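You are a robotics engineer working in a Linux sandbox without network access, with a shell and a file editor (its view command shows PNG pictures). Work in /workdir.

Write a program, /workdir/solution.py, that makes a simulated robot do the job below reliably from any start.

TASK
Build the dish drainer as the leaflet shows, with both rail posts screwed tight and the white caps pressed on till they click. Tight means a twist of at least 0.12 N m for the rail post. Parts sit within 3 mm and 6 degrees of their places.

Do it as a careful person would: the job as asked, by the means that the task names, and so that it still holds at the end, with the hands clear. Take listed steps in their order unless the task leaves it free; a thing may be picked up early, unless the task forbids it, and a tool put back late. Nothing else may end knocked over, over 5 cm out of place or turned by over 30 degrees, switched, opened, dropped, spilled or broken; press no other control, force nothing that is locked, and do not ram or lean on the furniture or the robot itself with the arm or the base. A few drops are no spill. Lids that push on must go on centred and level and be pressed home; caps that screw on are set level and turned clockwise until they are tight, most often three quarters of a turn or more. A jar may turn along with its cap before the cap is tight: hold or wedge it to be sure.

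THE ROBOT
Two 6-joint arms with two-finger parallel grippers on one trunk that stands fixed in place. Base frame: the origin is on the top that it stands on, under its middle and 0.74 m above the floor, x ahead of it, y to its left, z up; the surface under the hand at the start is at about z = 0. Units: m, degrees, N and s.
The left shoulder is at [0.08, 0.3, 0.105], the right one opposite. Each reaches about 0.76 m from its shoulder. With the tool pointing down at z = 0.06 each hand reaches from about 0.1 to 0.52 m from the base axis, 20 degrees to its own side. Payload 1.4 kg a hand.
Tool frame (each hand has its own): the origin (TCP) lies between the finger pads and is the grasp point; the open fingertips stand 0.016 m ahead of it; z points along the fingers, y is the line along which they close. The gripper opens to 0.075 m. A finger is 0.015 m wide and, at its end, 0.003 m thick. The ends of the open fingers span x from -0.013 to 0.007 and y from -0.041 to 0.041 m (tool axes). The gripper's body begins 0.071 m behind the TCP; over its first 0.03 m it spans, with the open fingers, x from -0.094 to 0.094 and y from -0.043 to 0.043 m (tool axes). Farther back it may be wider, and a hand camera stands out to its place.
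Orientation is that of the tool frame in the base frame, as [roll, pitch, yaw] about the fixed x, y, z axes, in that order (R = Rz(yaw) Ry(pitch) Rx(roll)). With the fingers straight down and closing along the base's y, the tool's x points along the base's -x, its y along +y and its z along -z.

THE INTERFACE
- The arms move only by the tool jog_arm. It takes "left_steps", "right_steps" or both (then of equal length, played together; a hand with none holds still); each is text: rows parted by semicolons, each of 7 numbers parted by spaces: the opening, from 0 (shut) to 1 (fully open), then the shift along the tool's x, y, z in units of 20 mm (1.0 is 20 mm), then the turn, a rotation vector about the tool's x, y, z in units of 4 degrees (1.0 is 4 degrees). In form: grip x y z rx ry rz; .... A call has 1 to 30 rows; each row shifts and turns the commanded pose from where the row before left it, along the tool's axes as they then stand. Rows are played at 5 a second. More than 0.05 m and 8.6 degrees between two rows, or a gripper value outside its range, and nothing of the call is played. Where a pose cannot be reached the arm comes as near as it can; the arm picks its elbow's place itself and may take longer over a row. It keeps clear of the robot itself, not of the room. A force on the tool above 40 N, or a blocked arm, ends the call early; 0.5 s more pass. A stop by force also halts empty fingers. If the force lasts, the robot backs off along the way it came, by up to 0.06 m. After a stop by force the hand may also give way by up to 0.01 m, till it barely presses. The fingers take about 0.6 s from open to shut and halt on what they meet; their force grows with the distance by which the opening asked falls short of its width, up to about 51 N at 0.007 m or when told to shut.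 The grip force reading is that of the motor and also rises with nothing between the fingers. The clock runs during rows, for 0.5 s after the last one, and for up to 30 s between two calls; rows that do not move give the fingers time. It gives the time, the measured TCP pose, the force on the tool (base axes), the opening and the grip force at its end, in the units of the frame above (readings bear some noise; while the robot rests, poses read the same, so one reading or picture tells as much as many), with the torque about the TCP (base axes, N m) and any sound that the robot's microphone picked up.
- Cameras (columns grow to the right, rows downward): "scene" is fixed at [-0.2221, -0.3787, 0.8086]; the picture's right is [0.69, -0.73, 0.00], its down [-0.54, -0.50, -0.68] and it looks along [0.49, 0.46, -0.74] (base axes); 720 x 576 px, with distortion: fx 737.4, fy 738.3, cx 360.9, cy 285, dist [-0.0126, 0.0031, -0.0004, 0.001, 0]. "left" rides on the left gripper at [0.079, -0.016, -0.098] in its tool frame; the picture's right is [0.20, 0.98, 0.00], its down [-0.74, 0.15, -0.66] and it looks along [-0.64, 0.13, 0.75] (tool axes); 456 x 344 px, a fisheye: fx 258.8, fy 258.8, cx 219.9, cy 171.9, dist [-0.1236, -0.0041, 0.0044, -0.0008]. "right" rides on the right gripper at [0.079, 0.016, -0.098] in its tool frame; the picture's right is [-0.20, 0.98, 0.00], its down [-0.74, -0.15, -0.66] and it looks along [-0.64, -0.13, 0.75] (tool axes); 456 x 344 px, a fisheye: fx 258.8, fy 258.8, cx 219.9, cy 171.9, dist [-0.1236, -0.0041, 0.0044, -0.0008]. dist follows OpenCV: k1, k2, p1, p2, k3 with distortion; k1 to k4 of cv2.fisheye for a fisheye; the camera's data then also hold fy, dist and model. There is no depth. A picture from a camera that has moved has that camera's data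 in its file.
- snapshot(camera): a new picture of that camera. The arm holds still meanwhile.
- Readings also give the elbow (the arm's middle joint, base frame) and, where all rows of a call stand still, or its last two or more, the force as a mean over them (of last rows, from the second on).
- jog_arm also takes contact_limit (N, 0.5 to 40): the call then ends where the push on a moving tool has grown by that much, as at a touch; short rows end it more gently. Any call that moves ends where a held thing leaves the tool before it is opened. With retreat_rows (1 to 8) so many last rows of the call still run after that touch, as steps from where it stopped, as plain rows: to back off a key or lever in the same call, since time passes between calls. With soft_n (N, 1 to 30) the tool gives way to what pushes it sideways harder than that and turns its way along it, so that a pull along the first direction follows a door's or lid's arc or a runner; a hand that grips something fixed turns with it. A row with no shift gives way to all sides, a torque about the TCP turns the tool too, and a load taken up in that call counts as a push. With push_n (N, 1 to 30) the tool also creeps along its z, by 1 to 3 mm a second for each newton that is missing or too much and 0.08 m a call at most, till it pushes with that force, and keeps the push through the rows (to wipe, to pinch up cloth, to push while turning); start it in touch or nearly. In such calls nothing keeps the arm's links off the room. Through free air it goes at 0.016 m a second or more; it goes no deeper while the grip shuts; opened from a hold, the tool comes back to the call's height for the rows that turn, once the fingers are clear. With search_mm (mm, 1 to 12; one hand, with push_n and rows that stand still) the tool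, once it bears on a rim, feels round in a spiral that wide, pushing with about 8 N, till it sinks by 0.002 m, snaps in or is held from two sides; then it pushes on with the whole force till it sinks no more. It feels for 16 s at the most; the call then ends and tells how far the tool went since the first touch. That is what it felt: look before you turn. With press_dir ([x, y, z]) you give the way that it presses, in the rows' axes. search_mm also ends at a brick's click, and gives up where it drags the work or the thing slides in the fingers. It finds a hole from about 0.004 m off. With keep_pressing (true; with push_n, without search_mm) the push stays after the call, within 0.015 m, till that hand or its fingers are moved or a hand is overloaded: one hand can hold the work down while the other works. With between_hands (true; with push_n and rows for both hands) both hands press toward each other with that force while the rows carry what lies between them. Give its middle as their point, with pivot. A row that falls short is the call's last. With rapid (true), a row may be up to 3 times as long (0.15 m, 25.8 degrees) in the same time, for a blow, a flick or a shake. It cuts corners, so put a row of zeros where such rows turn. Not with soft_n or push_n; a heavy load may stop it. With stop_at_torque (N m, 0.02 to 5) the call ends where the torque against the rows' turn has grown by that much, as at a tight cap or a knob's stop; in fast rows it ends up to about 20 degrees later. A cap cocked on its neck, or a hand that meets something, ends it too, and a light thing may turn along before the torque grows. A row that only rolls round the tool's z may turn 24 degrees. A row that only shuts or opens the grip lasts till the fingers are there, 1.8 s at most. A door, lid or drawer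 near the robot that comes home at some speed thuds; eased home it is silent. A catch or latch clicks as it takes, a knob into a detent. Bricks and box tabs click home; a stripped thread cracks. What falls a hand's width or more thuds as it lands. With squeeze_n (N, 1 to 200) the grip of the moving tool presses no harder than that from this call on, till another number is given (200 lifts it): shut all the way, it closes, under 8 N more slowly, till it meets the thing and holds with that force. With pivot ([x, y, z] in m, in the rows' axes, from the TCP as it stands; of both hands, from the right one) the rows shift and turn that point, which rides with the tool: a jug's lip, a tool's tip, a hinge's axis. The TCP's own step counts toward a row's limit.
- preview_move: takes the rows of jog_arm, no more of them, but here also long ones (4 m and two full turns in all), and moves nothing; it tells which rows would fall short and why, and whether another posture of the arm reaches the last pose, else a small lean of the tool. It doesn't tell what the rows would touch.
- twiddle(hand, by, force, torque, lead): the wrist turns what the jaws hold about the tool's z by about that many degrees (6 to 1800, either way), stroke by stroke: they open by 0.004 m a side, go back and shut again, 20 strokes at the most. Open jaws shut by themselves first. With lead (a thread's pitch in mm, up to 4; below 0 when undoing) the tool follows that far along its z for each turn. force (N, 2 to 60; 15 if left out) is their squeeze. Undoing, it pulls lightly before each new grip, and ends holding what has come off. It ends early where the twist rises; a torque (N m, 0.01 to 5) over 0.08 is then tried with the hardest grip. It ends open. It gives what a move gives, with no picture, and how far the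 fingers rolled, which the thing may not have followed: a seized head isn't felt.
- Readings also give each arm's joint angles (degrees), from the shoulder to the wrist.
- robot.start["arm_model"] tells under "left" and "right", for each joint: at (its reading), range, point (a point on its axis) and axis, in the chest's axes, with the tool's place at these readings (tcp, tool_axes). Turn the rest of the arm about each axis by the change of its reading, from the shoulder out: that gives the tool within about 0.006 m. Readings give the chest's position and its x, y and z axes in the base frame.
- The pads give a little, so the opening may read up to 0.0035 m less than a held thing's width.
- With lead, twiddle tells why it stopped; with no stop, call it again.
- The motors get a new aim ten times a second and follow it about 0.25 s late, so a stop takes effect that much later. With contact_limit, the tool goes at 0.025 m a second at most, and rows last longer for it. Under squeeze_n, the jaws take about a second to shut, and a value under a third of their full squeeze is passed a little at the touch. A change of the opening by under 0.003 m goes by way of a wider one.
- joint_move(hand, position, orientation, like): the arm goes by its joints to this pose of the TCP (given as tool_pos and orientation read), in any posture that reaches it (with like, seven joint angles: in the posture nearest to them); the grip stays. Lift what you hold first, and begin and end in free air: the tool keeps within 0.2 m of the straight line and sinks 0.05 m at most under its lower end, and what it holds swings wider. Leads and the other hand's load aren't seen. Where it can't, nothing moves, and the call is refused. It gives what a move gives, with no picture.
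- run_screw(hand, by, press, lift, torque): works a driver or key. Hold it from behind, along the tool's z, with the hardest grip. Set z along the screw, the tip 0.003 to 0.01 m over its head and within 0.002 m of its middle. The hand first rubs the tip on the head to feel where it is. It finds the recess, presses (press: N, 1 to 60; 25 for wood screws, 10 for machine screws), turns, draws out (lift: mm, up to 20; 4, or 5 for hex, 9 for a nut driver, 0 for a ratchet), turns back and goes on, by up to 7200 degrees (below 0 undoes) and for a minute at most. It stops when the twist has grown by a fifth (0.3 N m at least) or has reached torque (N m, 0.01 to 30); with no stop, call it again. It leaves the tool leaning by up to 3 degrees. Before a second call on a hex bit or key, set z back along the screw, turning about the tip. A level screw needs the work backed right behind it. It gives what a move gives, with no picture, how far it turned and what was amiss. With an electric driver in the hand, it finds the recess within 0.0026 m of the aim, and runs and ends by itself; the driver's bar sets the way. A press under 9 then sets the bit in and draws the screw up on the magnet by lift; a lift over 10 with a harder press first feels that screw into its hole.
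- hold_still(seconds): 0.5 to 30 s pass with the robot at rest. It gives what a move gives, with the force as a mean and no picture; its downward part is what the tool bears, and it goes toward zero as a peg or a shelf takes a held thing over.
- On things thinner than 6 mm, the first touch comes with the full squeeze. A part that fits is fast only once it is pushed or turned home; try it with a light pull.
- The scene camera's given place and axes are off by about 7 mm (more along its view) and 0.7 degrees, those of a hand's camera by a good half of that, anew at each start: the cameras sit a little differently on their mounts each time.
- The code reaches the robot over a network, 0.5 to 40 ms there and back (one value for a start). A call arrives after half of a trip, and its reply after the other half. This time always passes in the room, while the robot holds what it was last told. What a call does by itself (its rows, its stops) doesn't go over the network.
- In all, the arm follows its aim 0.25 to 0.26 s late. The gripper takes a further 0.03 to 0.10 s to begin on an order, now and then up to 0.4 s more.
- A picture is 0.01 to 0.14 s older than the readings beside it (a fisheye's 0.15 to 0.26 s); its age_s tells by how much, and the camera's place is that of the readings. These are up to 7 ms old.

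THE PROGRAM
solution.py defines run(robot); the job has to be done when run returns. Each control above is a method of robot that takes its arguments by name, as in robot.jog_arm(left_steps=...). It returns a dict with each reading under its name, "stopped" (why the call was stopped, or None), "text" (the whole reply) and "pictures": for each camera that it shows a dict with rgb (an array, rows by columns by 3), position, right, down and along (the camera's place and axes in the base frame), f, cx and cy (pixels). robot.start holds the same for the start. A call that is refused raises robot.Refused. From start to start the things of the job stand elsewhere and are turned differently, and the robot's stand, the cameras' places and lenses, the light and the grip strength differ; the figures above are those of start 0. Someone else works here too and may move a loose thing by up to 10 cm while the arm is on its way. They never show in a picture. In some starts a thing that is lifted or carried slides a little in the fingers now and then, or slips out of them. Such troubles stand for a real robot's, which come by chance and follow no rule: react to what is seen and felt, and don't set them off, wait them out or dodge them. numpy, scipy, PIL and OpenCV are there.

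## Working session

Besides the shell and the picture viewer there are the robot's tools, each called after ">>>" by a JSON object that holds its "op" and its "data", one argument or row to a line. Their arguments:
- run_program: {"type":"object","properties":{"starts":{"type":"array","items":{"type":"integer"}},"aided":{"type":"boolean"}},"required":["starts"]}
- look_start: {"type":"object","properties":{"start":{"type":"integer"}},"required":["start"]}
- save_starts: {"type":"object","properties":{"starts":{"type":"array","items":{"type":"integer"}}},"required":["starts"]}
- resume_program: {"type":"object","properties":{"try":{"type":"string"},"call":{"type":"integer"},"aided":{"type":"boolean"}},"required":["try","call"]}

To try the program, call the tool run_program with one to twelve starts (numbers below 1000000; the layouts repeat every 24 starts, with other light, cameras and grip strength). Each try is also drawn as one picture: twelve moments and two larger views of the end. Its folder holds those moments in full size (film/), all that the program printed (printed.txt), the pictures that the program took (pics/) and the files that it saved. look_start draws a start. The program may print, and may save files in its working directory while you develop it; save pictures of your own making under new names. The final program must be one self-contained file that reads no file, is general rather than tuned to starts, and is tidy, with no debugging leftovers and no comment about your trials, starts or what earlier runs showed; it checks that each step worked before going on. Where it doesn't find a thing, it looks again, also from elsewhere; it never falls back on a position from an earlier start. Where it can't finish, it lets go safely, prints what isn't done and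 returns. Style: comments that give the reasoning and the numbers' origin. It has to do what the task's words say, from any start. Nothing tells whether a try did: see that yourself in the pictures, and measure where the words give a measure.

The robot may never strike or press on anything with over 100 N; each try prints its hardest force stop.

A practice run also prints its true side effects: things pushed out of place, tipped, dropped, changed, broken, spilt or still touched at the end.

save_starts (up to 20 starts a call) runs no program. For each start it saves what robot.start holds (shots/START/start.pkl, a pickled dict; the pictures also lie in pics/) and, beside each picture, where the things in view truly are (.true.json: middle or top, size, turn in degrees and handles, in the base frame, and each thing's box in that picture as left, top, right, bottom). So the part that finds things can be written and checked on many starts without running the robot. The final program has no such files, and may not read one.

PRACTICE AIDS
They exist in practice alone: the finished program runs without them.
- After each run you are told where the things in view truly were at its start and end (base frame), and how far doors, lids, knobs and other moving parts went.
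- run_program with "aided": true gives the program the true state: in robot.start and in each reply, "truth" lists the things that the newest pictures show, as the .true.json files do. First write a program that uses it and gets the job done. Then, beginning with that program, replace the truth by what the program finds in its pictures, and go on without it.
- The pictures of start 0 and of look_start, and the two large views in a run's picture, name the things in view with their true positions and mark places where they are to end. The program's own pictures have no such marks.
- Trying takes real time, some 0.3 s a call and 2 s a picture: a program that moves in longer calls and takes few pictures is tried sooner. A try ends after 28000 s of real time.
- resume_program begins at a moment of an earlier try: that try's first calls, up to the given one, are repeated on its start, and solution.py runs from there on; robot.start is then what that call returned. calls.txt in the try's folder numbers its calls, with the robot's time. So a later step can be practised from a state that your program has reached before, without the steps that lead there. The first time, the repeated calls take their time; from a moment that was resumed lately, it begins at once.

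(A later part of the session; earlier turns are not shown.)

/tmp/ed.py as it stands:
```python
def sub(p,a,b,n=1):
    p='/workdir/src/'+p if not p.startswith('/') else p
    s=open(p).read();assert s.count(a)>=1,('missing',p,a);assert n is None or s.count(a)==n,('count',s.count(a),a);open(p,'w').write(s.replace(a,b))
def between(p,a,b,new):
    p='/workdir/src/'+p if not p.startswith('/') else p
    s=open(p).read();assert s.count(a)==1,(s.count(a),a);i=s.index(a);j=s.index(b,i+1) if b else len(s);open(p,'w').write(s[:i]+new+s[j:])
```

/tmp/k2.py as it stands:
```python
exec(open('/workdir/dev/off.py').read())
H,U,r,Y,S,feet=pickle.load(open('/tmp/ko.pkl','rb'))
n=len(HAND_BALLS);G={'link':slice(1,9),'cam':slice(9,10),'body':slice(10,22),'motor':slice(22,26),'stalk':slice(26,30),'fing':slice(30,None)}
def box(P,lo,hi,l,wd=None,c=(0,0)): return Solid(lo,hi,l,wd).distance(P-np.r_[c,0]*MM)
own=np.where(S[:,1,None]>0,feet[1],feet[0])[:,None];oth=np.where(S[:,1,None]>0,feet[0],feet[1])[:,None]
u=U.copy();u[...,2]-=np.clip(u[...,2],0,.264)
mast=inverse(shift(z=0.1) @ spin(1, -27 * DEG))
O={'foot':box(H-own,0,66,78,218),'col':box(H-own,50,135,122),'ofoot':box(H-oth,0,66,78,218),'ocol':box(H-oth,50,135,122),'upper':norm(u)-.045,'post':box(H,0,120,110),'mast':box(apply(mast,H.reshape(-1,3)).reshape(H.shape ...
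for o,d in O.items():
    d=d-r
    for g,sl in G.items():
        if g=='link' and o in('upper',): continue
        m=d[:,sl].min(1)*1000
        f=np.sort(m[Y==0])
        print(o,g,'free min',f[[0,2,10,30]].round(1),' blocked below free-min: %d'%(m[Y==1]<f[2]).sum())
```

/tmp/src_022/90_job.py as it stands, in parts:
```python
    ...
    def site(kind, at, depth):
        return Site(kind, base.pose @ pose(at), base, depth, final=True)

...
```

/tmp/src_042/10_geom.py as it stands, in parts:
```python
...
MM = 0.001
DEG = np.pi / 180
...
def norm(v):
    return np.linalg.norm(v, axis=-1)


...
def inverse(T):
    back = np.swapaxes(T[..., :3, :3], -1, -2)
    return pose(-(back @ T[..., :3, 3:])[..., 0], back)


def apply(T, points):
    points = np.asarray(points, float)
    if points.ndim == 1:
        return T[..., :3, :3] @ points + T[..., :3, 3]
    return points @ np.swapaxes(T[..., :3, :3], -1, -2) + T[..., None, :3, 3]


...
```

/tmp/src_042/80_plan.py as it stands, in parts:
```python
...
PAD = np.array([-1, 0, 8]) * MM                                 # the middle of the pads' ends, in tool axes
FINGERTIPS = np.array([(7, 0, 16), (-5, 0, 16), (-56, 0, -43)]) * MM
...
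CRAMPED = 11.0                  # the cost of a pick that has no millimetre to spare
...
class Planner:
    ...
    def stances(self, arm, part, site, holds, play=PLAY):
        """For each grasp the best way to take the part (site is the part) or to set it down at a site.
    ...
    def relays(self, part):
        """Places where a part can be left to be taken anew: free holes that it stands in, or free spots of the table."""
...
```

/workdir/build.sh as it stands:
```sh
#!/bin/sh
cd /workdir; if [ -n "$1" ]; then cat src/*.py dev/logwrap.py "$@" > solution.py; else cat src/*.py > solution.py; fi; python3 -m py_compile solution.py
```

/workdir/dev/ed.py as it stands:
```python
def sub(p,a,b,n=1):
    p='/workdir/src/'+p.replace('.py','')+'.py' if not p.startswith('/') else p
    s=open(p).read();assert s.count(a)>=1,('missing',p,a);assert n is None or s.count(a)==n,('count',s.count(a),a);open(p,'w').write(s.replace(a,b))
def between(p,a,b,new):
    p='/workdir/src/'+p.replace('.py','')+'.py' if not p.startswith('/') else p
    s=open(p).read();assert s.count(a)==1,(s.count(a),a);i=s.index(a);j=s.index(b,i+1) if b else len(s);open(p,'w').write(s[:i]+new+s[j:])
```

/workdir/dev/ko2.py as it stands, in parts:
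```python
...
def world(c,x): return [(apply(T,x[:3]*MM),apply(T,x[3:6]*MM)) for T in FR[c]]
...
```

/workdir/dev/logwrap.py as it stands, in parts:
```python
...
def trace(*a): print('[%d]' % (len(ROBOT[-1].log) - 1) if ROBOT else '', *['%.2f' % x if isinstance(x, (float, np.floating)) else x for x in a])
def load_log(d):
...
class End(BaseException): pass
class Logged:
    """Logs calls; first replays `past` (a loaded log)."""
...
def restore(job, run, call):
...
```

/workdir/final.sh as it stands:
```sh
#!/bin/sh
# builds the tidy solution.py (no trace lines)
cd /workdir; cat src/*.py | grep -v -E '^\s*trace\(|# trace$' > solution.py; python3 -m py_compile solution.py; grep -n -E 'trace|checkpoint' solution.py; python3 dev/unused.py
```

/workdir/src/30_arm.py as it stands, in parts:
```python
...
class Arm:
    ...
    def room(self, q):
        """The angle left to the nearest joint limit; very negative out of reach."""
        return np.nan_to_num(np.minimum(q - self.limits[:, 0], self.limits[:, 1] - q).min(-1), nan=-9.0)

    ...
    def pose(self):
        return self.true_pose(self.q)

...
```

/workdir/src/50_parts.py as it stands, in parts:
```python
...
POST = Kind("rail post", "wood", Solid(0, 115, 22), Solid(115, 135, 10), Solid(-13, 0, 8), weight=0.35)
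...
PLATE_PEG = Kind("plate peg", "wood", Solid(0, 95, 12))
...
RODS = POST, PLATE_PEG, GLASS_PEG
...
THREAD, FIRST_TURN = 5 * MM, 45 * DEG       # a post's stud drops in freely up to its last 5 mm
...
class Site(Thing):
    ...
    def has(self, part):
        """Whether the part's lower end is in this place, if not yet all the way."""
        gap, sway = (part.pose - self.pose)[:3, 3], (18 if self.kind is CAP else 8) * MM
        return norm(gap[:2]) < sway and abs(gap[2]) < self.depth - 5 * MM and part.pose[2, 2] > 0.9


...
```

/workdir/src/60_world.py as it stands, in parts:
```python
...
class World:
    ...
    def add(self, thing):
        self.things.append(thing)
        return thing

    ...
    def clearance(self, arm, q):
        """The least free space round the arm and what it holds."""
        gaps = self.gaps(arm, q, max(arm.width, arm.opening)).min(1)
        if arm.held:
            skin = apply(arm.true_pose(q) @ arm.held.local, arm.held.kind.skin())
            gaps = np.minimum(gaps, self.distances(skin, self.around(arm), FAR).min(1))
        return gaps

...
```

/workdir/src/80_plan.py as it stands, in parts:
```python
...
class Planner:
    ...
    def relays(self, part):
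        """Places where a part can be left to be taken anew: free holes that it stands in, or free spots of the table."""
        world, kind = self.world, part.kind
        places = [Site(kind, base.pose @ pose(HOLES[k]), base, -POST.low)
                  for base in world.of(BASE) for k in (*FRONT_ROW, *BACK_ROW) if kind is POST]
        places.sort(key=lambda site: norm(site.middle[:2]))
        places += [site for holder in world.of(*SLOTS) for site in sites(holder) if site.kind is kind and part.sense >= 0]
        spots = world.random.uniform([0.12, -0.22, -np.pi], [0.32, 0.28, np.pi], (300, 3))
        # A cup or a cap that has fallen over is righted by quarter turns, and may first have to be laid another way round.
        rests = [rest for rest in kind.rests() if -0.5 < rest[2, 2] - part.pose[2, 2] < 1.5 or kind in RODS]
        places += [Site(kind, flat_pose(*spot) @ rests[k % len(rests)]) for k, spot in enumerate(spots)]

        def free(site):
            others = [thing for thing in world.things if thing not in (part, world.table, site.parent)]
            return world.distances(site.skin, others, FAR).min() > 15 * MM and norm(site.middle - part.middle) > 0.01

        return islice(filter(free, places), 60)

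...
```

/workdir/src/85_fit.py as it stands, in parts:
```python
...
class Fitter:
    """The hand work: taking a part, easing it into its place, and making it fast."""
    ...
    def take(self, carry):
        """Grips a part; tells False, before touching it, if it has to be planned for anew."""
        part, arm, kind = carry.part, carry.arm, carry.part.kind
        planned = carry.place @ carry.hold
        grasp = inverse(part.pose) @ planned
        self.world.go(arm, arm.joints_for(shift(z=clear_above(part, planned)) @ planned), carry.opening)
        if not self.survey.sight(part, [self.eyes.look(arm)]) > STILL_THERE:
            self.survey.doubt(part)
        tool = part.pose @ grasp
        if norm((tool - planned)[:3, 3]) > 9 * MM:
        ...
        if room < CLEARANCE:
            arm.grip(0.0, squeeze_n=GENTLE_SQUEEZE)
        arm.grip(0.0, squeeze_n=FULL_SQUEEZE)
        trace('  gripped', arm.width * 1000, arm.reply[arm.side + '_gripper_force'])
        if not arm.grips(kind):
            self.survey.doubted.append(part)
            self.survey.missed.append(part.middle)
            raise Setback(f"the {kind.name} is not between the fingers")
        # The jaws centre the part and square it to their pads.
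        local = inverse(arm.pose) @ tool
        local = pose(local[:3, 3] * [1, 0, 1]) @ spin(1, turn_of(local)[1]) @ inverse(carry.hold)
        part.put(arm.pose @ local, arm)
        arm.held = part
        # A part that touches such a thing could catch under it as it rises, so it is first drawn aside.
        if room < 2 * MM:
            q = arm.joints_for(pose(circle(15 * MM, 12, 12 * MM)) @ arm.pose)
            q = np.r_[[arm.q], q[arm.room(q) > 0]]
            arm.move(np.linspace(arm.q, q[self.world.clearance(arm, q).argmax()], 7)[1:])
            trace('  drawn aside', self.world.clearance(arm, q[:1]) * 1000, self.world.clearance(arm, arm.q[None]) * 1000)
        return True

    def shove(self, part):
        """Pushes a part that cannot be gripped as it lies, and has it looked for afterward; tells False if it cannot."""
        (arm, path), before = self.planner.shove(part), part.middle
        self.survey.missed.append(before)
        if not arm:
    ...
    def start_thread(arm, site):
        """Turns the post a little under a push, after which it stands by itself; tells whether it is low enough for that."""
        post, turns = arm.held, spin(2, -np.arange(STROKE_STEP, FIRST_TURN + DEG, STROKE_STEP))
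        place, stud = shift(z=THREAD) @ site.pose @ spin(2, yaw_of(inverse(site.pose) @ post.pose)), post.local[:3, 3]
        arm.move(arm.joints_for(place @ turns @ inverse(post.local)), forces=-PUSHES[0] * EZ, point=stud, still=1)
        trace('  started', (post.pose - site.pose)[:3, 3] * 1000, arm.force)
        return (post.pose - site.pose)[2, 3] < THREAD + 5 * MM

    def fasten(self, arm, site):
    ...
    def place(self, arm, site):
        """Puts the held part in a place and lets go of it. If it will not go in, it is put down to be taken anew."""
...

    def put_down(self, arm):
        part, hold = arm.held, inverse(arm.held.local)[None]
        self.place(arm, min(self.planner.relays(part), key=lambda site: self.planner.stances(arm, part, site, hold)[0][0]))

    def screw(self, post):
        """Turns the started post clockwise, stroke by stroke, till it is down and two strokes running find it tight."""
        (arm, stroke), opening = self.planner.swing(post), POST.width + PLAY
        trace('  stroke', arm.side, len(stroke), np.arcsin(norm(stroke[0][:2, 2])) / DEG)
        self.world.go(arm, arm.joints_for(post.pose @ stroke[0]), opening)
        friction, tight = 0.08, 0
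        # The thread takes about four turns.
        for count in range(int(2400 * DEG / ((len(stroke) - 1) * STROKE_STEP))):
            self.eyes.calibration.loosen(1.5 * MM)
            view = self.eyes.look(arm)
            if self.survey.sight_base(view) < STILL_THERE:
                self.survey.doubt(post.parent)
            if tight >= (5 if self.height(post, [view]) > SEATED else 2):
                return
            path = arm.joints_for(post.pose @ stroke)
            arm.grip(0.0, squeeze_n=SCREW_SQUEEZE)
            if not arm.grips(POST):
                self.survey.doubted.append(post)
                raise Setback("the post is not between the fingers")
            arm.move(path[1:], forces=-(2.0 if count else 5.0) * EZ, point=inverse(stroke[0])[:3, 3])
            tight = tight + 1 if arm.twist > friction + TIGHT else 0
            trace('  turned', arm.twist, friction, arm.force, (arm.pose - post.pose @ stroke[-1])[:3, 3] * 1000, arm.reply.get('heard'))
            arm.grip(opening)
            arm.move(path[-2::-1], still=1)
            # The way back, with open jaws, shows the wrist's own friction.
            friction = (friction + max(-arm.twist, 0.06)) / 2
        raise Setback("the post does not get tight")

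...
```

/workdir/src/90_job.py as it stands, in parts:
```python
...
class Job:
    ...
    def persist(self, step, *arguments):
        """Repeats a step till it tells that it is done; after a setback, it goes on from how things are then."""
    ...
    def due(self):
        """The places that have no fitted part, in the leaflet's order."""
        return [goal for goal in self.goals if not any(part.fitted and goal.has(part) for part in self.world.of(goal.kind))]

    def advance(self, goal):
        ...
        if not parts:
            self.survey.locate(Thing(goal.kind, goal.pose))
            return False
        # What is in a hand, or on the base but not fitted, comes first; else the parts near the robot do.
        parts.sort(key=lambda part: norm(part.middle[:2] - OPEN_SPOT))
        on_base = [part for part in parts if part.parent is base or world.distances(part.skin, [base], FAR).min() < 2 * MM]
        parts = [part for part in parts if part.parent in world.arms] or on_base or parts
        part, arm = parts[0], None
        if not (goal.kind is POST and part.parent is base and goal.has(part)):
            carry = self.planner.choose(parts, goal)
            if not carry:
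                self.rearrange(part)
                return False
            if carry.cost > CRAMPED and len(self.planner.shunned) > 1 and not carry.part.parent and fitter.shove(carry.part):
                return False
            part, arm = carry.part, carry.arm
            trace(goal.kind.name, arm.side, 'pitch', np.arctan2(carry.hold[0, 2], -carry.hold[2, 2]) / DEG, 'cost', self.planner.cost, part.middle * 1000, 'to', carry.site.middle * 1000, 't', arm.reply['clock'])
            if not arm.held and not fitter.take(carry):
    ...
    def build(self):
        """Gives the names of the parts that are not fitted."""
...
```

```bash
cd /workdir; cat > /tmp/e.py <<'E'
exec(open('/workdir/dev/ed.py').read())
sub('85_fit','''        """Grips a part; tells False, before touching it, if it has to be planned for anew."""''','''        """Grips a part; tells False, with the hand empty, if it has to be planned for anew."""''')
sub('85_fit','''        # The jaws centre the part and square it to their pads.
''','''        shallow = kind in RODS and not part.parent and apply(arm.pose, FINGERTIPS)[:, 2].min() > apply(tool, PAD)[2] - 2 * MM
        # The jaws centre the part and square it to their pads.
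''')
sub('85_fit','''self.world.clearance(arm, arm.q[None]) * 1000)
        return True
''','''self.world.clearance(arm, arm.q[None]) * 1000)
        # Fingertips that have not got past a lying rod's axis let it turn, so it is only taken to where there is more room.
        if shallow:
            trace('  shallow')
            self.put_down(arm, holes=False)
        return not shallow
''')
sub('85_fit','''    def put_down(self, arm):
        part, hold = arm.held, inverse(arm.held.local)[None]
        self.place(arm, min(self.planner.relays(part), key=lambda site: self.planner.stances(arm, part, site, hold)[0][0]))
''','''    def put_down(self, arm, holes=True):
        """Leaves the held part where that is easiest: on the table or, with holes, also in a free one."""
        part, hold = arm.held, inverse(arm.held.local)[None]
        places = [site for site in self.planner.relays(part) if holes or not site.depth]
        self.place(arm, min(places, key=lambda site: self.planner.stances(arm, part, site, hold)[0][0]))
''')
sub('90_job','''        if not (goal.kind is POST and part.parent is base and goal.has(part)):
''','''        # A post that stands upright in its insert has caught the thread, and only needs turning.
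        if not (goal.kind is POST and part.parent is base and goal.has(part) and norm(part.pose[:2, 2]) < 6 * DEG):
''')
E
python3 /tmp/e.py; ls runs/042_start140/state* runs/042_start94/state* | head -40 | tr '\n' ' '; grep -n "def rows" -A22 src/30_arm.py; grep -n "Setback" runs/042_start140/out.txt | head -5
```

```text
runs/042_start140/state_104.pkl runs/042_start140/state_198.pkl runs/042_start94/state_264.pkl runs/042_start94/state_409.pkl runs/042_start94/state_441.pkl runs/042_start94/state_476.pkl runs/042_start94/state_515.pkl runs/042_start94/state_543.pkl runs/042_start94/state_581.pkl runs/042_start94/state_605.pkl runs/042_start94/state_627.pkl runs/042_start94/state_652.pkl runs/042_start94/state_67.pkl runs/042_start94/state_679.pkl runs/042_start94/state_705.pkl runs/042_start94/state_732.pkl runs/042_start94/state_758.pkl runs/042_start94/state_797.pkl runs/042_start94/state_820.pkl runs/042_start94/state_847.pkl runs/042_start94/state_897.pkl runs/042_start94/state_926.pkl 187:    def rows(self, path, opening=None):
188-        """The jog rows that lead the aim through these joint angles, one row for each unless it is too long."""
189-        if opening is not None:
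190-            self.opening = opening
191-        rows = []
192-        for q in path:
193-            step = inverse(self.frames(self.aim)[-1]) @ self.frames(q)[-1]
194-            count = int(max(norm(step[:3, 3]) / 0.04, norm(turn_of(step)) / (8 * DEG))) + 1
195-            T = self.frames(np.linspace(self.aim, q, count + 1))[-1]
196-            rows += [row(step, self.opening) for step in inverse(T[:-1]) @ T[1:]]
197-            self.aim = np.array(q)
198-        return rows
199-
200-    def jog(self, rows, **options):
201-        for first in range(0, len(rows), 30):
202-            reply = self.note(self.robot.jog_arm(**{self.side + "_steps": ";".join(rows[first:first + 30])}, **options))
203-            self.balks = self.balks + 1 if reply["stopped"] or "out of reach" in reply["text"] else 0
204-            if self.balks:
205-                self.aim, self.strain = self.q.copy(), np.zeros(6)
206-                self.anchor()
207-                raise Setback(f"the {self.side} arm was held up ({reply['stopped'] or 'out of reach'})")
208-
209-    def loads(self, q):
138:Setback: the base does not show where it was.
175:Setback: the right arm was held up (stopped in row 4 (right hand): the held thing left the tool; the commanded pose is now the measured one).
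188:Setback: the rail post is out of reach.
199:Setback: the rail post is out of reach.
210:Setback: the rail post is out of reach.
```

```bash
cd /workdir; cat > dev/r1.py <<'E'
CASE=('042_start94',67,94,2)
def main(robot):
    run,call,upto,n=CASE;log=load_log('/workdir/runs/'+run);r=Logged(robot.r,log[:upto+1])
    for x in log[1:call+1]: r.add(x)
    job=Job(r);restore(job,run,call);due=job.due
    job.due=lambda:[g for g in due() if job.goals.index(g)<n]
    missing=job.build();job.persist(job.withdraw);trace('END missing',missing,job.world.arms[0].reply['clock'])
E
cat > /tmp/o.py <<'E'
exec(open('/workdir/dev/off.py').read());exec(open('/workdir/dev/r1.py').read())
class R: r=None
try: main(R)
except End: print('ok')
E
python3 /tmp/o.py 2>&1 | tail -8; ./build.sh dev/r1.py
```

```text
[87]   wiggled rail post 4.57
[88]   stroke left 19 26.00
[93]   base 144 148 [-0.16  0.05] -0.08
[93]   seated 0.18 [-0.21  0.36  0.49] [ 0.07 -0.11]
--- live from here
[94] SETBACK
Setback: the post is not between the fingers.
ok
```

```bash
cd /workdir; tail -9 solution.py; sed -n 90,98p runs/042_start94/calls.txt | cut -c1-120
```

```text
    job = G['j'] = resumed(robot.r, *FROM) if FROM else Job(robot)
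    missing = job.build(); job.persist(job.withdraw); trace('END missing', missing, job.world.arms[0].reply['clock'])
CASE=('042_start94',67,94,2)
def main(robot):
    run,call,upto,n=CASE;log=load_log('/workdir/runs/'+run);r=Logged(robot.r,log[:upto+1])
    for x in log[1:call+1]: r.add(x)
    job=Job(r);restore(job,run,call);due=job.due
    job.due=lambda:[g for g in due() if job.goals.index(g)<n]
    missing=job.build();job.persist(job.withdraw);trace('END missing',missing,job.world.arms[0].reply['clock'])
90 192.3 s jog_arm
91 193.1 s joint_move
92 198.2 s jog_arm
93 198.3 s snapshot
94 200.7 s jog_arm
95 202.0 s jog_arm
96 205.6 s jog_arm
97 206.9 s jog_arm
98 207.7 s joint_move
```

>>> {"op": "resume_program", "data": {
  "try": "042_start94",
  "call": 94,
  "aided": true
}}

```text
start 94: the program ran to its end; ended at 631 s after 190 calls; force stops 0; side effects: none; picture: runs/043_start94/film.png
truly, at the start (base frame, m): drainer base middle [0.373, 0.025, 0.014], turned 87.0 degrees; plate peg middle [0.185, 0.336, 0.054], turned -73.0 degrees; plate peg middle [0.228, 0.349, 0.054], turned -73.0 degrees; plate peg middle [0.271, 0.362, 0.054], turned -73.0 degrees; plate peg middle [0.314, 0.376, 0.054], turned -73.0 degrees; plate peg middle [0.357, 0.389, 0.054], turned -73.0 degrees; plate peg middle [0.2, 0.284, 0.054], turned -73.0 degrees; plate peg middle [0.243, 0.298, 0.054], turned -73.0 degrees; plate peg middle [0.286, 0.311, 0.054], turned -73.0 degrees; plate peg middle [0.329, 0.324, 0.054], turned -73.0 degrees; plate peg middle [0.372, 0.337, 0.054], turned -73.0 degrees; glass peg middle [0.315, -0.191, 0.074], turned -102.0 degrees; glass peg middle [0.364, -0.201, 0.074], turned -102.0 degrees; glass peg middle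 [0.413, -0.212, 0.074], turned -102.0 degrees; cloth rail middle [0.239, 0.1, 0.008], turned -84.0 degrees; cutlery cup middle [0.143, -0.114, 0.05], turned 140.0 degrees
truly, at the end (base frame, m): drainer base middle [0.365, 0.026, 0.014], turned 85.0 degrees; plate peg middle [0.185, 0.336, 0.054], turned -73.0 degrees; plate peg middle [0.228, 0.349, 0.054], turned -73.0 degrees; plate peg middle [0.271, 0.362, 0.054], turned -73.0 degrees; plate peg middle [0.314, 0.376, 0.054], turned -73.0 degrees; plate peg middle [0.357, 0.389, 0.054], turned -73.0 degrees; plate peg middle [0.2, 0.284, 0.054], turned -73.0 degrees; plate peg middle [0.243, 0.298, 0.054], turned -73.0 degrees; plate peg middle [0.286, 0.311, 0.054], turned -73.0 degrees; plate peg middle [0.329, 0.324, 0.054], turned -73.0 degrees; plate peg middle [0.372, 0.337, 0.054], turned -73.0 degrees; glass peg middle [0.315, -0.191, 0.074], turned -102.0 degrees; glass peg middle [0.364, -0.202, 0.074], turned -102.0 degrees; glass peg middle [0.413, -0.213, 0.074], turned -102.0 degrees; cloth rail middle [0.239, 0.1, 0.008], turned -84.0 degrees; cutlery cup middle [0.143, -0.114, 0.05], turned 140.0 degrees
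```

```bash
cd /workdir; grep -v "  base \|settle\|    end\|fallen" runs/043_start94/out.txt | sed -n '/live/,$p' | cut -c1-150 | grep -v "sight \(cap\|holder\|c\)" | head -70; sed -i "s/^CASE=.*/CASE=('042_start140',198,220,2)/" dev/r1.py; python3 /tmp/o.py 2>&1 | tail -5
```

```text
--- live from here
[94] SETBACK
Setback: the post is not between the fingers.
[95] locate rail post [312.91 100.66  85.5 ]
[111]   sight rail post 0.84 [294.95  91.23  85.91] [-0.09 -1.03] [-17.83  -7.43]
[111] rail post left pitch 18.00 cost 2.76 [294.95  91.23  85.91] to [312.93  99.71  85.5 ] t 235.10
[115]   sight rail post 0.89 [294.71  92.08  86.25] [-0.47  0.91] [-17.57  -7.7 ]
[117]   at [ 1.73 -0.31  0.19] tips 94.85 [ 0.4 -3.5  1.1]
[118]   gripped 20.60 55.20
[119]   started [-1.4   2.08  2.82] [ 2.4 -2.4  5.2]
[122]   wiggled rail post 3.37
[123]   stroke left 19 26.00
[127]   seated 0.83 [ 0.64 -0.18  5.87] [0.07 0.33]
[129]   turned 0.06 0.08 [-4.3  0.7  2.8] [ 0.79 -0.53 -2.17] None
[132]   seated 0.80 [ 0.45 -0.1   4.81] [0.28 0.17]
[134]   turned 0.06 0.08 [-3.8  1.   0.5] [ 1.69  0.21 -0.86] None
[137]   seated 0.78 [ 0.43 -0.21  4.5 ] [0.21 0.24]
[139]   turned 0.05 0.08 [-3.1  1.3 -0.1] [ 1.86 -0.31 -1.39] None
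[142]   seated 0.83 [ 0.55 -0.22  3.55] [0.16 0.26]
[144]   turned 0.07 0.07 [-4.4  1.3 -0.3] [ 1.81 -1.47 -1.62] None
[147]   seated 0.83 [ 0.54 -0.06  3.32] [0.18 0.24]
[149]   turned 0.08 0.06 [-3.3  1.   0.5] [ 2.04 -0.53 -1.5 ] None
[152]   seated 0.85 [ 0.68 -0.33  2.68] [0.13 0.2 ]
[154]   turned 0.05 0.06 [-3.7  0.6 -0.3] [ 2.05 -0.66 -0.85] None
[157]   seated 0.83 [ 0.47 -0.42  2.57] [-0.08  0.12]
[159]   turned 0.07 0.06 [-4.2  0.  -0.1] [ 1.75 -1.2  -1.55] None
[162]   seated 0.78 [ 0.59 -0.12  2.13] [0.05 0.27]
[164]   turned 0.06 0.06 [-5.2  0.   0.5] [ 1.66 -1.24 -2.19] None
[167]   seated 0.87 [ 0.52 -0.27  1.24] [0.17 0.25]
[169]   turned 0.07 0.06 [-4.6  0.5 -0.5] [ 1.72 -1.65 -1.5 ] None
[172]   seated 0.85 [ 0.39 -0.36  1.15] [0.06 0.19]
[174]   turned 0.05 0.06 [-4.8 -0.9 -0.5] [ 1.73 -2.05 -0.78] None
[177]   seated 0.82 [ 0.39 -0.15  0.76] [-0.04  0.17]
[179]   turned 0.42 0.06 [-5.4 -0.8  0.6] [ 1.29 -0.03 -1.24] None
[182]   seated 0.82 [ 0.48  0.01 -0.03] [0.27 0.21]
[184]   turned 0.46 0.07 [-6.1  0.   0.4] [ 2.5   1.73 -1.04] None
[187]   seated 0.83 [ 0.46 -0.04  0.41] [0.25 0.08]
[198] rail post right pitch 26.00 cost 2.35 [ 399.02 -251.6    79.48] to [302.6  -99.04  85.5 ] t 439.40
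[201]   sight rail post 0.91 [ 399.4  -251.42   79.8 ] [-0.2   0.99] [-0.09  0.2 ]
[203]   at [0.44 0.59 0.36] tips 84.83 [ 0.3 -0.2  2. ]
[204]   gripped 20.60 54.50
[208]   held 0.80 [1.98 1.56 0.13] [ 0.    0.08 -1.21]
[208]   offer side 1 (-5, 0) give [ 0.09 -0.17  1.62] [12.75  8.77] lever 93.71 K [-0.    0.01  0.62]
[214]   started [3.31 1.84 6.07] [-2.1 -2.   3.6]
[217]   wiggled rail post 3.96
[218]   stroke right 18 34.00
[222]   seated 0.83 [0.81 0.29 5.86] [0.03 0.16]
[224]   turned 0.04 0.08 [-0.6 -2.7  3.6] [-0.57  0.68 -1.3 ] None
[227]   seated 0.83 [0.52 0.02 5.45] [0.12 0.08]
[229]   turned 0.04 0.07 [-1.3 -4.1 -0.2] [ 2.29  1.23 -2.62] None
[232]   seated 0.85 [ 0.85 -0.12  5.61] [-0.04 -0.14]
[234]   turned 0.09 0.07 [-2.2 -3.1 -0.1] [ 0.47  0.72 -1.99] None
[237]   seated 0.85 [0.72 0.19 4.98] [0.08 0.11]
[239]   turned 0.07 0.06 [-0.8 -3.5 -0.4] [ 2.49  0.23 -2.  ] None
[242]   seated 0.87 [0.69 0.11 4.28] [ 0.07 -0.09]
[244]   turned 0.04 0.06 [ 0.3 -3.   0. ] [ 2.35  0.32 -1.46] None
[247]   seated 0.87 [ 0.73 -0.02  3.99] [ 0.11 -0.11]
[249]   turned 0.05 0.06 [-1.1 -2.4 -0.3] [ 2.98  0.26 -2.55] None
[252]   seated 0.87 [0.66 0.06 3.39] [ 0.1  -0.07]
[254]   turned 0.02 0.06 [-0.4 -4.   0.2] [ 2.25  0.38 -1.91] None
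[257]   seated 0.88 [0.89 0.1  2.6 ] [ 0.01 -0.14]
[259]   turned 0.02 0.06 [ 0.1 -5.  -0.8] [ 2.57 -0.13 -2.25] None
[262]   seated 0.83 [0.57 0.15 2.21] [0.01 0.02]
[264]   turned 0.04 0.06 [-0.1 -3.5 -0.5] [ 2.14  0.09 -2.32] None
[267]   seated 0.85 [0.82 0.23 2.01] [-0.01  0.16]
[269]   turned 0.04 0.06 [ 0.4 -4.  -0.6] [ 1.68  0.16 -2.18] None
[272]   seated 0.85 [ 0.69 -0.09  1.51] [ 0.02 -0.03]
[274]   turned 0.26 0.06 [ 0.2 -5.1 -0.3] [ 0.91  0.52 -1.17] None
[277]   seated 0.87 [0.71 0.14 1.16] [-0.03  0.05]
[279]   turned 0.24 0.06 [-1.5 -3.8  0.6] [-6.31  4.16 -0.2 ] None
  File "/workdir/src/30_arm.py", line 202, in jog
    reply = self.note(self.robot.jog_arm(**{self.side + "_steps": ";".join(rows[first:first + 30])}, **options))
                      ~~~~~~~~~~~~~~~~~~^^^^^^^^^^^^^^^^^^^^^^^^^^^^^^^^^^^^^^^^^^^^^^^^^^^^^^^^^^^^^^^^^^^^^^^
  File "<string>", line 38, in call
AssertionError: (200, 'joint_move', 'jog_arm')
```

```bash
cd /workdir; sed -i "s/    missing=job.build()/    job.persist(job.survey.review);missing=job.build()/" dev/r1.py; python3 /tmp/o.py 2>&1 | tail -6; ./build.sh dev/r1.py
```

```text
[215]       settle 1 [ 0.64  4.55 -5.96] [ 0.16  0.2   0.36 -1.37  1.25 -0.33]
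[216]       settle 2 [ 0.62  2.93 -5.26] [-0.12  0.22  0.29 -1.2   1.04 -0.27]
[218]   at [-4.29  8.46  5.25] tips 12.93 [ 3.1 -0.9  9.2]
--- live from here
[220]   gripped 19.60 53.60
ok
```

>>> {"op": "resume_program", "data": {
  "try": "042_start140",
  "call": 220,
  "aided": true
}}

```text
start 140: the program ran to its end; ended at 903 s after 182 calls; force stops 0; side effects: none; picture: runs/044_start140/film.png
truly, at the start (base frame, m): drainer base middle [0.302, 0.064, 0.014], turned -97.0 degrees; plate peg middle [0.267, 0.387, 0.054], turned -100.0 degrees; plate peg middle [0.311, 0.379, 0.054], turned -100.0 degrees; plate peg middle [0.355, 0.371, 0.054], turned -100.0 degrees; plate peg middle [0.4, 0.362, 0.054], turned -100.0 degrees; plate peg middle [0.444, 0.354, 0.054], turned -100.0 degrees; plate peg middle [0.257, 0.334, 0.054], turned -100.0 degrees; plate peg middle [0.301, 0.326, 0.054], turned -100.0 degrees; plate peg middle [0.346, 0.317, 0.054], turned -100.0 degrees; plate peg middle [0.39, 0.309, 0.054], turned -100.0 degrees; plate peg middle [0.434, 0.301, 0.054], turned -100.0 degrees; glass peg middle [-0.13, -0.231, 0.006], turned 104.0 degrees; glass peg middle [0.13, -0.148, 0.006], turned -87.0 degrees; glass peg middle [0.236, -0.127, 0.006], turned 60.0 degrees; cloth rail middle [0.158, 0.083, 0.008], turned -88.0 degrees; cutlery cup middle [0.049, -0.112, 0.05], turned -7.0 degrees
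truly, at the end (base frame, m): drainer base middle [0.297, 0.066, 0.014], turned -97.0 degrees; plate peg middle [0.267, 0.387, 0.054], turned -100.0 degrees; plate peg middle [0.311, 0.379, 0.054], turned -100.0 degrees; plate peg middle [0.355, 0.371, 0.054], turned -100.0 degrees; plate peg middle [0.4, 0.362, 0.054], turned -100.0 degrees; plate peg middle [0.444, 0.354, 0.054], turned -100.0 degrees; plate peg middle [0.257, 0.334, 0.054], turned -100.0 degrees; plate peg middle [0.301, 0.326, 0.054], turned -100.0 degrees; plate peg middle [0.346, 0.317, 0.054], turned -100.0 degrees; glass peg middle [-0.13, -0.231, 0.006], turned 104.0 degrees; glass peg middle [0.13, -0.148, 0.006], turned -87.0 degrees; glass peg middle [0.236, -0.127, 0.006], turned 60.0 degrees; cloth rail middle [0.158, 0.083, 0.008], turned -88.0 degrees; peg cap middle [0.415, -0.252, 0.011], turned 34.0 degrees; peg cap middle [0.108, 0.203, 0.011], turned 176.0 degrees; peg cap middle [0.148, -0.126, 0.011], turned 163.0 degrees
```

```bash
cd /workdir; grep -v "  base \|settle\|    end\|fallen" runs/044_start140/out.txt | sed -n '/live/,$p' | cut -c1-150 | grep -v "sight \(cap\|holder\|c\)\|turned 0.0\|seated" | head -70
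```

```text
--- live from here
[220]   gripped 19.60 53.60
[221]   drawn aside [-21.25] [-11.47]
[221]   shallow
[221] SETBACK
Setback: the rail post cannot be placed as it is held.
[221] rail post right pitch 65.79 cost 4.41 [ 252.5  -322.03   30.7 ] to [364.81  -7.17  85.5 ] t 515.30
[225] SETBACK
Setback: the base does not show where it was.
[225] locate base [303.38  65.03  14.  ]
[242] rail post right pitch 65.79 cost 4.66 [ 256.51 -296.13  542.19] to [364.88  -7.18  85.5 ] t 545.50
[246]   held 0.57 [-7.41 24.1   0.35] [  0.01   0.1  -13.15]
[246]   offer side -1 (-5, 0) give [-4.54  3.5   9.41] [ 3.05 11.85] lever 104.99 K [ 0.67 -0.1   0.46]
[254]   started [  2.82 -10.68   0.06] [ 0.  -3.8  2. ]
[257]   wiggled rail post 11.65
[262]   held 0.54 [-1.93 -1.88  0.13] [0.   0.05 0.7 ]
[262]   offer side -1 (-8, 0) give [-7.03  2.43  9.39] [ 6.65 10.79] lever 106.80 K [ 0.55 -0.05  0.53]
[267]   started [-26.41 -32.61 -30.35] [-0.9 -4.9 -1.9]
[270]   wiggled rail post 6.72
[271]   stroke right 17 34.00
[276] SETBACK
Setback: the post is not between the fingers.
[277] locate rail post [366.71  -8.4   85.5 ]
[292]   sight rail post 0.43 [348.61 -27.78  83.97] [ 1.66 -1.12] [-18.75 -19.22]
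[292]   darker [-1.43  0.72]
[292] rail post left pitch 66.00 cost 16.98 [371.16 -51.62  38.97] to [334.71 197.45  85.5 ] t 655.40
[295]   sight rail post 0.71 [373.78 -51.82  37.68] [ 3.06 -0.73] [44.01 36.69]
[297]   at [-1.31  3.19  2.85] tips 6.30 [ 0.1 -0.8  4.1]
[298]   gripped 20.50 58.30
[302]   held 0.78 [ 0.38 -1.76  0.22] [0.   0.08 1.62]
[302]   offer side 1 (-5, 0) give [5.49 0.58 5.13] [7.49 6.2 ] lever 64.68 K [-0.67 -0.04  0.91]
[308]   pressed 6.00 [-1.95 -0.04 -0.39] [-1.09  0.55] [-0.6 -1.1  3. ] False
[309] rail post left pitch 26.00 cost 2.22 [334.42 198.46  85.5 ] to [365.69  -6.33  85.5 ] t 697.00
[313]   sight rail post 0.80 [333.72 197.27  85.05] [-0.46 -1.17] [-0.12 -0.07]
[315]   at [-0.5  -0.54 -0.27] tips 83.85 [-0.7  0.3  1.7]
[316]   gripped 20.70 58.20
[320]   held 0.81 [ 1.05  2.27 -0.33] [-0.   -0.16 -1.45]
[320]   offer side -1 (-5, 0) give [-6.   -0.37  5.56] [11.53  9.76] lever 93.62 K [0.21 0.01 0.41]
[326]   started [-0.53  2.48  4.31] [-3.1  2.6  3.8]
[329]   wiggled rail post 3.08
[330]   stroke right 17 34.00
[347]   turned 0.10 0.08 [-3.2 -3.9 -0.2] [-0.26  2.66 -0.59] None
[392]   turned 0.38 0.07 [-2.9 -4.9 -0.7] [-4.23  2.69 -2.51] None
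[397]   turned 0.45 0.06 [-2.1 -5.9  1. ] [ 0.5   1.48 -3.14] None
[402] END missing [] 739.50
real 650 cpu 28
```

```bash
cd /workdir; cat > /tmp/o2.py <<'E'
exec(open('/workdir/dev/off.py').read())
log=load_log('/workdir/runs/044_start140');r=Logged(None,log[:222])
for x in log[1:199]: r.add(x)
job=Job(r);restore(job,'042_start140',198)
def pd(self,arm,holes=True):
    part,hold=arm.held,inverse(arm.held.local)[None];t=time.time()
    ps=list(self.planner.relays(part));print(len(ps),time.time()-t)
    for s in ps: print(s.depth,s.middle,self.planner.stances(arm,part,s,hold)[0][0])
    for t in self.world.things: print(t.kind.name,t.middle,t.kind.half) if t.kind is not PLATE_PEG else 0
    raise End()
Fitter.put_down=pd
trace=lambda *a:0
try: job.persist(job.survey.review);job.build()
except End: pass
E
python3 /tmp/o2.py; grep -n "WORK_AREA =" src/*.py; python3 - <<'E'
import glob,re,numpy as np
v=np.array([re.search(r'started \[([^\]]*)\]',l).group(1).split() for f in glob.glob('/workdir/runs/0[34]*/out.txt') for l in open(f) if ' started [' in l],float)
n=np.hypot(v[:,0],v[:,1]);print(len(v),np.percentile(n,[50,90,97]),v[np.argsort(-n)[:10]].tolist(),np.sort(v[:,2])[[0,1,2,3,4,5,6,-6,-5,-4,-3,-2,-1]])
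E
```

```text
--- live from here
13 0.21369051933288574
0.013000000000000001 [0.25 0.05 0.09] 4.125711857203446
0.013000000000000001 [0.25 0.09 0.09] 4.115351592411035
0.013000000000000001 [0.25 0.13 0.09] 4.145669396801047
0.013000000000000001 [0.26 0.17 0.09] 4.151314681365085
0.013000000000000001 [0.32 0.04 0.09] 4.310254363067696
0.013000000000000001 [0.32 0.08 0.09] 4.3538502982589815
0.013000000000000001 [0.26 0.21 0.09] 4.1577370386412875
0.013000000000000001 [0.32 0.12 0.09] 4.379051398019157
0.013000000000000001 [0.33 0.16 0.09] 4.390438853111593
0.013000000000000001 [0.33 0.2  0.09] 4.393705424957714
0.013000000000000001 [ 0.26 -0.22  0.08] 9.093152482178517
0.013000000000000001 [ 0.19 -0.21  0.08] inf
0.0 [0.23 0.27 0.01] inf
obstacle [ 0.    0.   -0.05] [1.5  1.5  0.05]
obstacle [0.   0.   0.06] [0.06 0.06 0.06]
obstacle [-0.16  0.    0.41] [0.05 0.05 0.35]
obstacle [0.06 0.3  0.07] [0.05 0.05 0.07]
obstacle [0.06 0.3  0.  ] [0.04 0.1  0.  ]
obstacle [ 0.06 -0.3   0.07] [0.05 0.05 0.07]
obstacle [ 0.06 -0.3   0.  ] [0.04 0.1  0.  ]
base [0.3  0.07 0.01] [0.16 0.09 0.01]
leaflet [0.51 0.02 0.13] [0.   0.21 0.15]
obstacle [0.65 0.02 0.13] [0.   0.21 0.14]
holder of the plate pegs [0.36 0.34 0.01] [0.11 0.04 0.01]
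holder of the posts [ 0.22 -0.24  0.01] [0.07 0.04 0.01]
cloth rail [0.16 0.08 0.01] [0.12 0.01 0.01]
cutlery cup [ 0.05 -0.11  0.05] [0.03 0.03 0.05]
cap [ 0.15 -0.13  0.01] [0.01 0.01 0.01]
cap [0.11 0.2  0.01] [0.01 0.01 0.01]
cap [ 0.42 -0.25  0.01] [0.01 0.01 0.01]
rail post [0.39 0.19 0.09] [0.01 0.01 0.06]
rail post [ 0.25 -0.32  0.03] [0.01 0.01 0.06]
glass peg [ 0.13 -0.15  0.01] [0.01 0.01 0.07]
glass peg [ 0.24 -0.13  0.01] [0.01 0.01 0.07]
glass peg [-0.13 -0.23  0.01] [0.01 0.01 0.07]
obstacle [ 0.19 -0.35  0.03] [0.03 0.03 0.03]
obstacle [ 0.3  -0.35  0.03] [0.03 0.03 0.03]
obstacle [ 0.29 -0.41  0.03] [0.02 0.02 0.03]
obstacle [ 0.41 -0.43  0.03] [0.02 0.02 0.03]
obstacle [ 0.45 -0.43  0.03] [0.02 0.02 0.03]
obstacle [ 0.47 -0.43  0.03] [0.02 0.02 0.03]
obstacle [ 0.6  -0.44  0.03] [0.01 0.01 0.03]
obstacle [ 0.32 -0.43  0.03] [0.01 0.01 0.03]
obstacle [ 0.2  -0.43  0.03] [0.01 0.01 0.03]
obstacle [ 0.33 -0.41  0.03] [0.01 0.01 0.03]
obstacle [ 0.34 -0.39  0.03] [0.01 0.01 0.03]
125 [ 5.10538931  7.09048753 13.10102166] [[-26.41, -32.61, -30.35], [-24.04, -28.74, -27.13], [-7.58, -12.78, 12.5], [7.8, 12.12, -5.52], [3.78, -12.01, -1.0], [2.82, -10.68, 0.06], [-6.18, -4.76, 4.96], [-5.71, 4.76, 4.23], [-7.11, -2.02, 3.03], [-4.67, -5.63, 4.51]] [-30.35 -27.13  -5.52  -1.     0.06   1.21   1.4    7.11   7.63   7.78
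   7.87  12.5   12.99]
```

```bash
cd /workdir; cat > /tmp/e.py <<'E'
exec(open('/workdir/dev/ed.py').read())
between('85_fit','''    def put_down(self''','''    def screw(self''','''    def put_down(self, arm, hole_cost=0):
        """Leaves the held part where that is easiest, on the table or in a free hole."""
        part, hold = arm.held, inverse(arm.held.local)[None]

        def cost(site):
            return self.planner.stances(arm, part, site, hold)[0][0] + hole_cost * (site.depth > 0)

        self.place(arm, min(self.planner.relays(part), key=cost))

''')
sub('85_fit','self.put_down(arm, holes=False)','self.put_down(arm, hole_cost=CRAMPED)')
sub('85_fit','''tells whether it is low enough for that."""''','''tells whether it is far enough in."""''')
sub('85_fit','''        return (post.pose - site.pose)[2, 3] < THREAD + 5 * MM
''','''        gap = (post.pose - site.pose)[:3, 3]
        return gap[2] < THREAD + 5 * MM and norm(gap) < 18 * MM     # a started post reads up to 10 mm off
''')
sub('80_plan','''        spots = world.random.uniform([0.12, -0.22, -np.pi], [0.32, 0.28, np.pi], (300, 3))
''','''        # Spots that both hands reach come first.
        spots = np.concatenate([world.random.uniform([0.12, right, -np.pi], [far, left, np.pi], (300, 3))
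                                for far, right, left in ((0.32, -0.22, 0.28), (0.45, -0.34, 0.34))])
''')
E
python3 /tmp/e.py; python3 /tmp/o2.py | grep "^0.0 " | head -30; ./build.sh dev/r1.py
```

```text
Traceback (most recent call last):
  File "/tmp/o2.py", line 13, in <module>
    try: job.persist(job.survey.review);job.build()
                                        ~~~~~~~~~^^
  File "/workdir/src/90_job.py", line 116, in build
    if not self.persist(self.advance, goal):
           ~~~~~~~~~~~~^^^^^^^^^^^^^^^^^^^^
  File "/workdir/src/90_job.py", line 23, in persist
    if step(*arguments):
       ~~~~^^^^^^^^^^^^
  File "/workdir/src/90_job.py", line 72, in advance
    if not arm.held and not fitter.take(carry):
                            ~~~~~~~~~~~^^^^^^^
  File "/workdir/src/85_fit.py", line 74, in take
    self.put_down(arm, hole_cost=CRAMPED)
    ~~~~~~~~~~~~~^^^^^^^^^^^^^^^^^^^^^^^^
TypeError: pd() got an unexpected keyword argument 'hole_cost'
```

```bash
cd /workdir; sed -i 's/holes=True/hole_cost=0/' /tmp/o2.py; python3 /tmp/o2.py | grep "^0.0 " | head -30
```

```text
0.0 [0.3  0.27 0.01] inf
0.0 [0.29 0.26 0.01] inf
0.0 [0.2  0.28 0.01] inf
0.0 [0.22 0.26 0.01] inf
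0.0 [ 0.37 -0.26  0.01] inf
0.0 [ 0.37 -0.26  0.01] 1.5233251348630377
0.0 [ 0.36 -0.24  0.01] 1.6185359255221836
0.0 [ 0.37 -0.28  0.01] 1.4681471899667986
0.0 [0.16 0.31 0.01] inf
0.0 [0.19 0.32 0.01] inf
0.0 [0.18 0.32 0.01] inf
0.0 [ 0.35 -0.21  0.01] 2.833710315711335
0.0 [0.17 0.3  0.01] inf
0.0 [0.34 0.27 0.01] inf
0.0 [ 0.37 -0.26  0.01] inf
0.0 [ 0.36 -0.27  0.01] 1.3769058231348619
```

```bash
cd /workdir; cat > dev/r2.py <<'E'
Fitter.screw=lambda s,p:trace('would screw')
E
./build.sh dev/r1.py dev/r2.py; tail -2 solution.py
```

```text
    job.persist(job.survey.review);missing=job.build();job.persist(job.withdraw);trace('END missing',missing,job.world.arms[0].reply['clock'])
Fitter.screw=lambda s,p:trace('would screw')
```

>>> {"op": "resume_program", "data": {
  "try": "042_start140",
  "call": 220,
  "aided": true
}}

```text
start 140: the program ran to its end; ended at 574 s after 31 calls; force stops 0; side effects: none; picture: runs/045_start140/film.png
truly, at the start (base frame, m): drainer base middle [0.302, 0.064, 0.014], turned -97.0 degrees; plate peg middle [0.267, 0.387, 0.054], turned -100.0 degrees; plate peg middle [0.311, 0.379, 0.054], turned -100.0 degrees; plate peg middle [0.355, 0.371, 0.054], turned -100.0 degrees; plate peg middle [0.4, 0.362, 0.054], turned -100.0 degrees; plate peg middle [0.444, 0.354, 0.054], turned -100.0 degrees; plate peg middle [0.257, 0.334, 0.054], turned -100.0 degrees; plate peg middle [0.301, 0.326, 0.054], turned -100.0 degrees; plate peg middle [0.346, 0.317, 0.054], turned -100.0 degrees; plate peg middle [0.39, 0.309, 0.054], turned -100.0 degrees; plate peg middle [0.434, 0.301, 0.054], turned -100.0 degrees; glass peg middle [-0.13, -0.231, 0.006], turned 104.0 degrees; glass peg middle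 [0.13, -0.148, 0.006], turned -87.0 degrees; glass peg middle [0.236, -0.127, 0.006], turned 60.0 degrees; cloth rail middle [0.158, 0.083, 0.008], turned -88.0 degrees; cutlery cup middle [0.049, -0.112, 0.05], turned -7.0 degrees
truly, at the end (base frame, m): drainer base middle [0.298, 0.063, 0.014], turned -97.0 degrees; plate peg middle [0.267, 0.387, 0.054], turned -100.0 degrees; plate peg middle [0.311, 0.379, 0.054], turned -100.0 degrees; plate peg middle [0.355, 0.371, 0.054], turned -100.0 degrees; plate peg middle [0.4, 0.362, 0.054], turned -100.0 degrees; plate peg middle [0.444, 0.354, 0.054], turned -100.0 degrees; plate peg middle [0.257, 0.334, 0.054], turned -100.0 degrees; plate peg middle [0.301, 0.326, 0.054], turned -100.0 degrees; plate peg middle [0.346, 0.317, 0.054], turned -100.0 degrees; plate peg middle [0.39, 0.309, 0.054], turned -100.0 degrees; glass peg middle [-0.13, -0.231, 0.006], turned 104.0 degrees; glass peg middle [0.13, -0.148, 0.006], turned -87.0 degrees; glass peg middle [0.236, -0.127, 0.006], turned 60.0 degrees; cloth rail middle [0.158, 0.083, 0.008], turned -88.0 degrees; peg cap middle [0.415, -0.252, 0.011], turned 34.0 degrees; peg cap middle [0.108, 0.203, 0.011], turned 176.0 degrees
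```

```bash
cd /workdir; grep -v "  base \|settle\|    end\|fallen" runs/045_start140/out.txt | sed -n '/live/,$p' | cut -c1-150 | grep -v "sight \(cap\|holder\|c\)\|turned 0.0\|seated" | head -50
```

```text
--- live from here
[220]   gripped 19.60 53.60
[221]   drawn aside [-21.26] [-11.18]
[221]   shallow
[225]   held 0.52 [-3.63 34.28  0.19] [  0.01   0.06 -17.76]
[227] rail post right pitch 58.00 cost 5.37 [ 363.8  -271.02   11.  ] to [364.81  -7.17  85.5 ] t 531.80
[231]   sight rail post 0.90 [ 365.68 -271.65   11.52] [-1.2   0.19] [16.39 54.9 ]
[234]   at [-0.99  0.8   2.78] tips 4.62 [0.9 3.2 5.9]
[235]   gripped 20.70 57.90
[239]   held 0.66 [-0.17 -1.16 -0.23] [-0.   -0.03 -0.05]
[239]   offer side -1 (-5, 0) give [-5.69  2.16  9.19] [4.3  8.33] lever 65.78 K [ 0.85 -0.08  0.66]
[245]   started [-3.05 -2.89  4.45] [-4.9 -6.3  6.6]
[248]   wiggled rail post 3.60
[249] would screw
[251] END missing [] 485.90
real 76 cpu 10
```

```bash
cd /workdir; ./build.sh dev/k2.py; (timeout 500 python3 dev/smoke.py 13 0.05 | tail -2) & (timeout 500 python3 dev/smoke.py 9 0.2 | tail -2); wait; ./final.sh; cp -r src /tmp/src_046; grep -n -i -E "trace|checkpoint|start [0-9]|run [0-9]|earlier|trial|pickle|open\(|truth|debug" solution.py | cut -c1-150; wc solution.py; python3 -c "import solution"
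```

```text
[] 1339.5999999999979 712 29.994905948638916 Counter()
[] 1973.7999999999934 1078 38.185757875442505 Counter({'Setback: the base does not show where it was.': 3, 'Setback: the cutlery cup is not between the fingers.': 1, 'Setback: the plate peg does not go into its place.': 1, 'Setback: the cap has not clicked.': 1})
2406 lines; longest 129 0
1189:                earlier = np.array([PARKED] + chosen[arm] + [view.q for view in self.views[-20:] if view.arm is arm])
1190:                novelty = np.minimum(sweep(q[:, None], earlier).min(1) / 0.18, 1)
1493:        world, trials = self.world, []
1499:            trials.append((np.nan_to_num([self.eyes.fit(part, views, 2 * MM)[1] for part in parts]), parts, holder.pose))
1501:        supports, parts, place = max(trials, key=lambda trial: trial[0].sum())
2034:        expected, trials = tool @ squared(part.local), []
2058:            trials.append((scores.max(), np.r_[shifts[scores.argmax()], 0, 0, turn]))
2059:        start = max(trials, key=lambda trial: trial[0])[1]
  2405  17804 135100 solution.py
```

```bash
cd /workdir; cp solution.py /tmp/final_046.py
```

```text
(no output)
```

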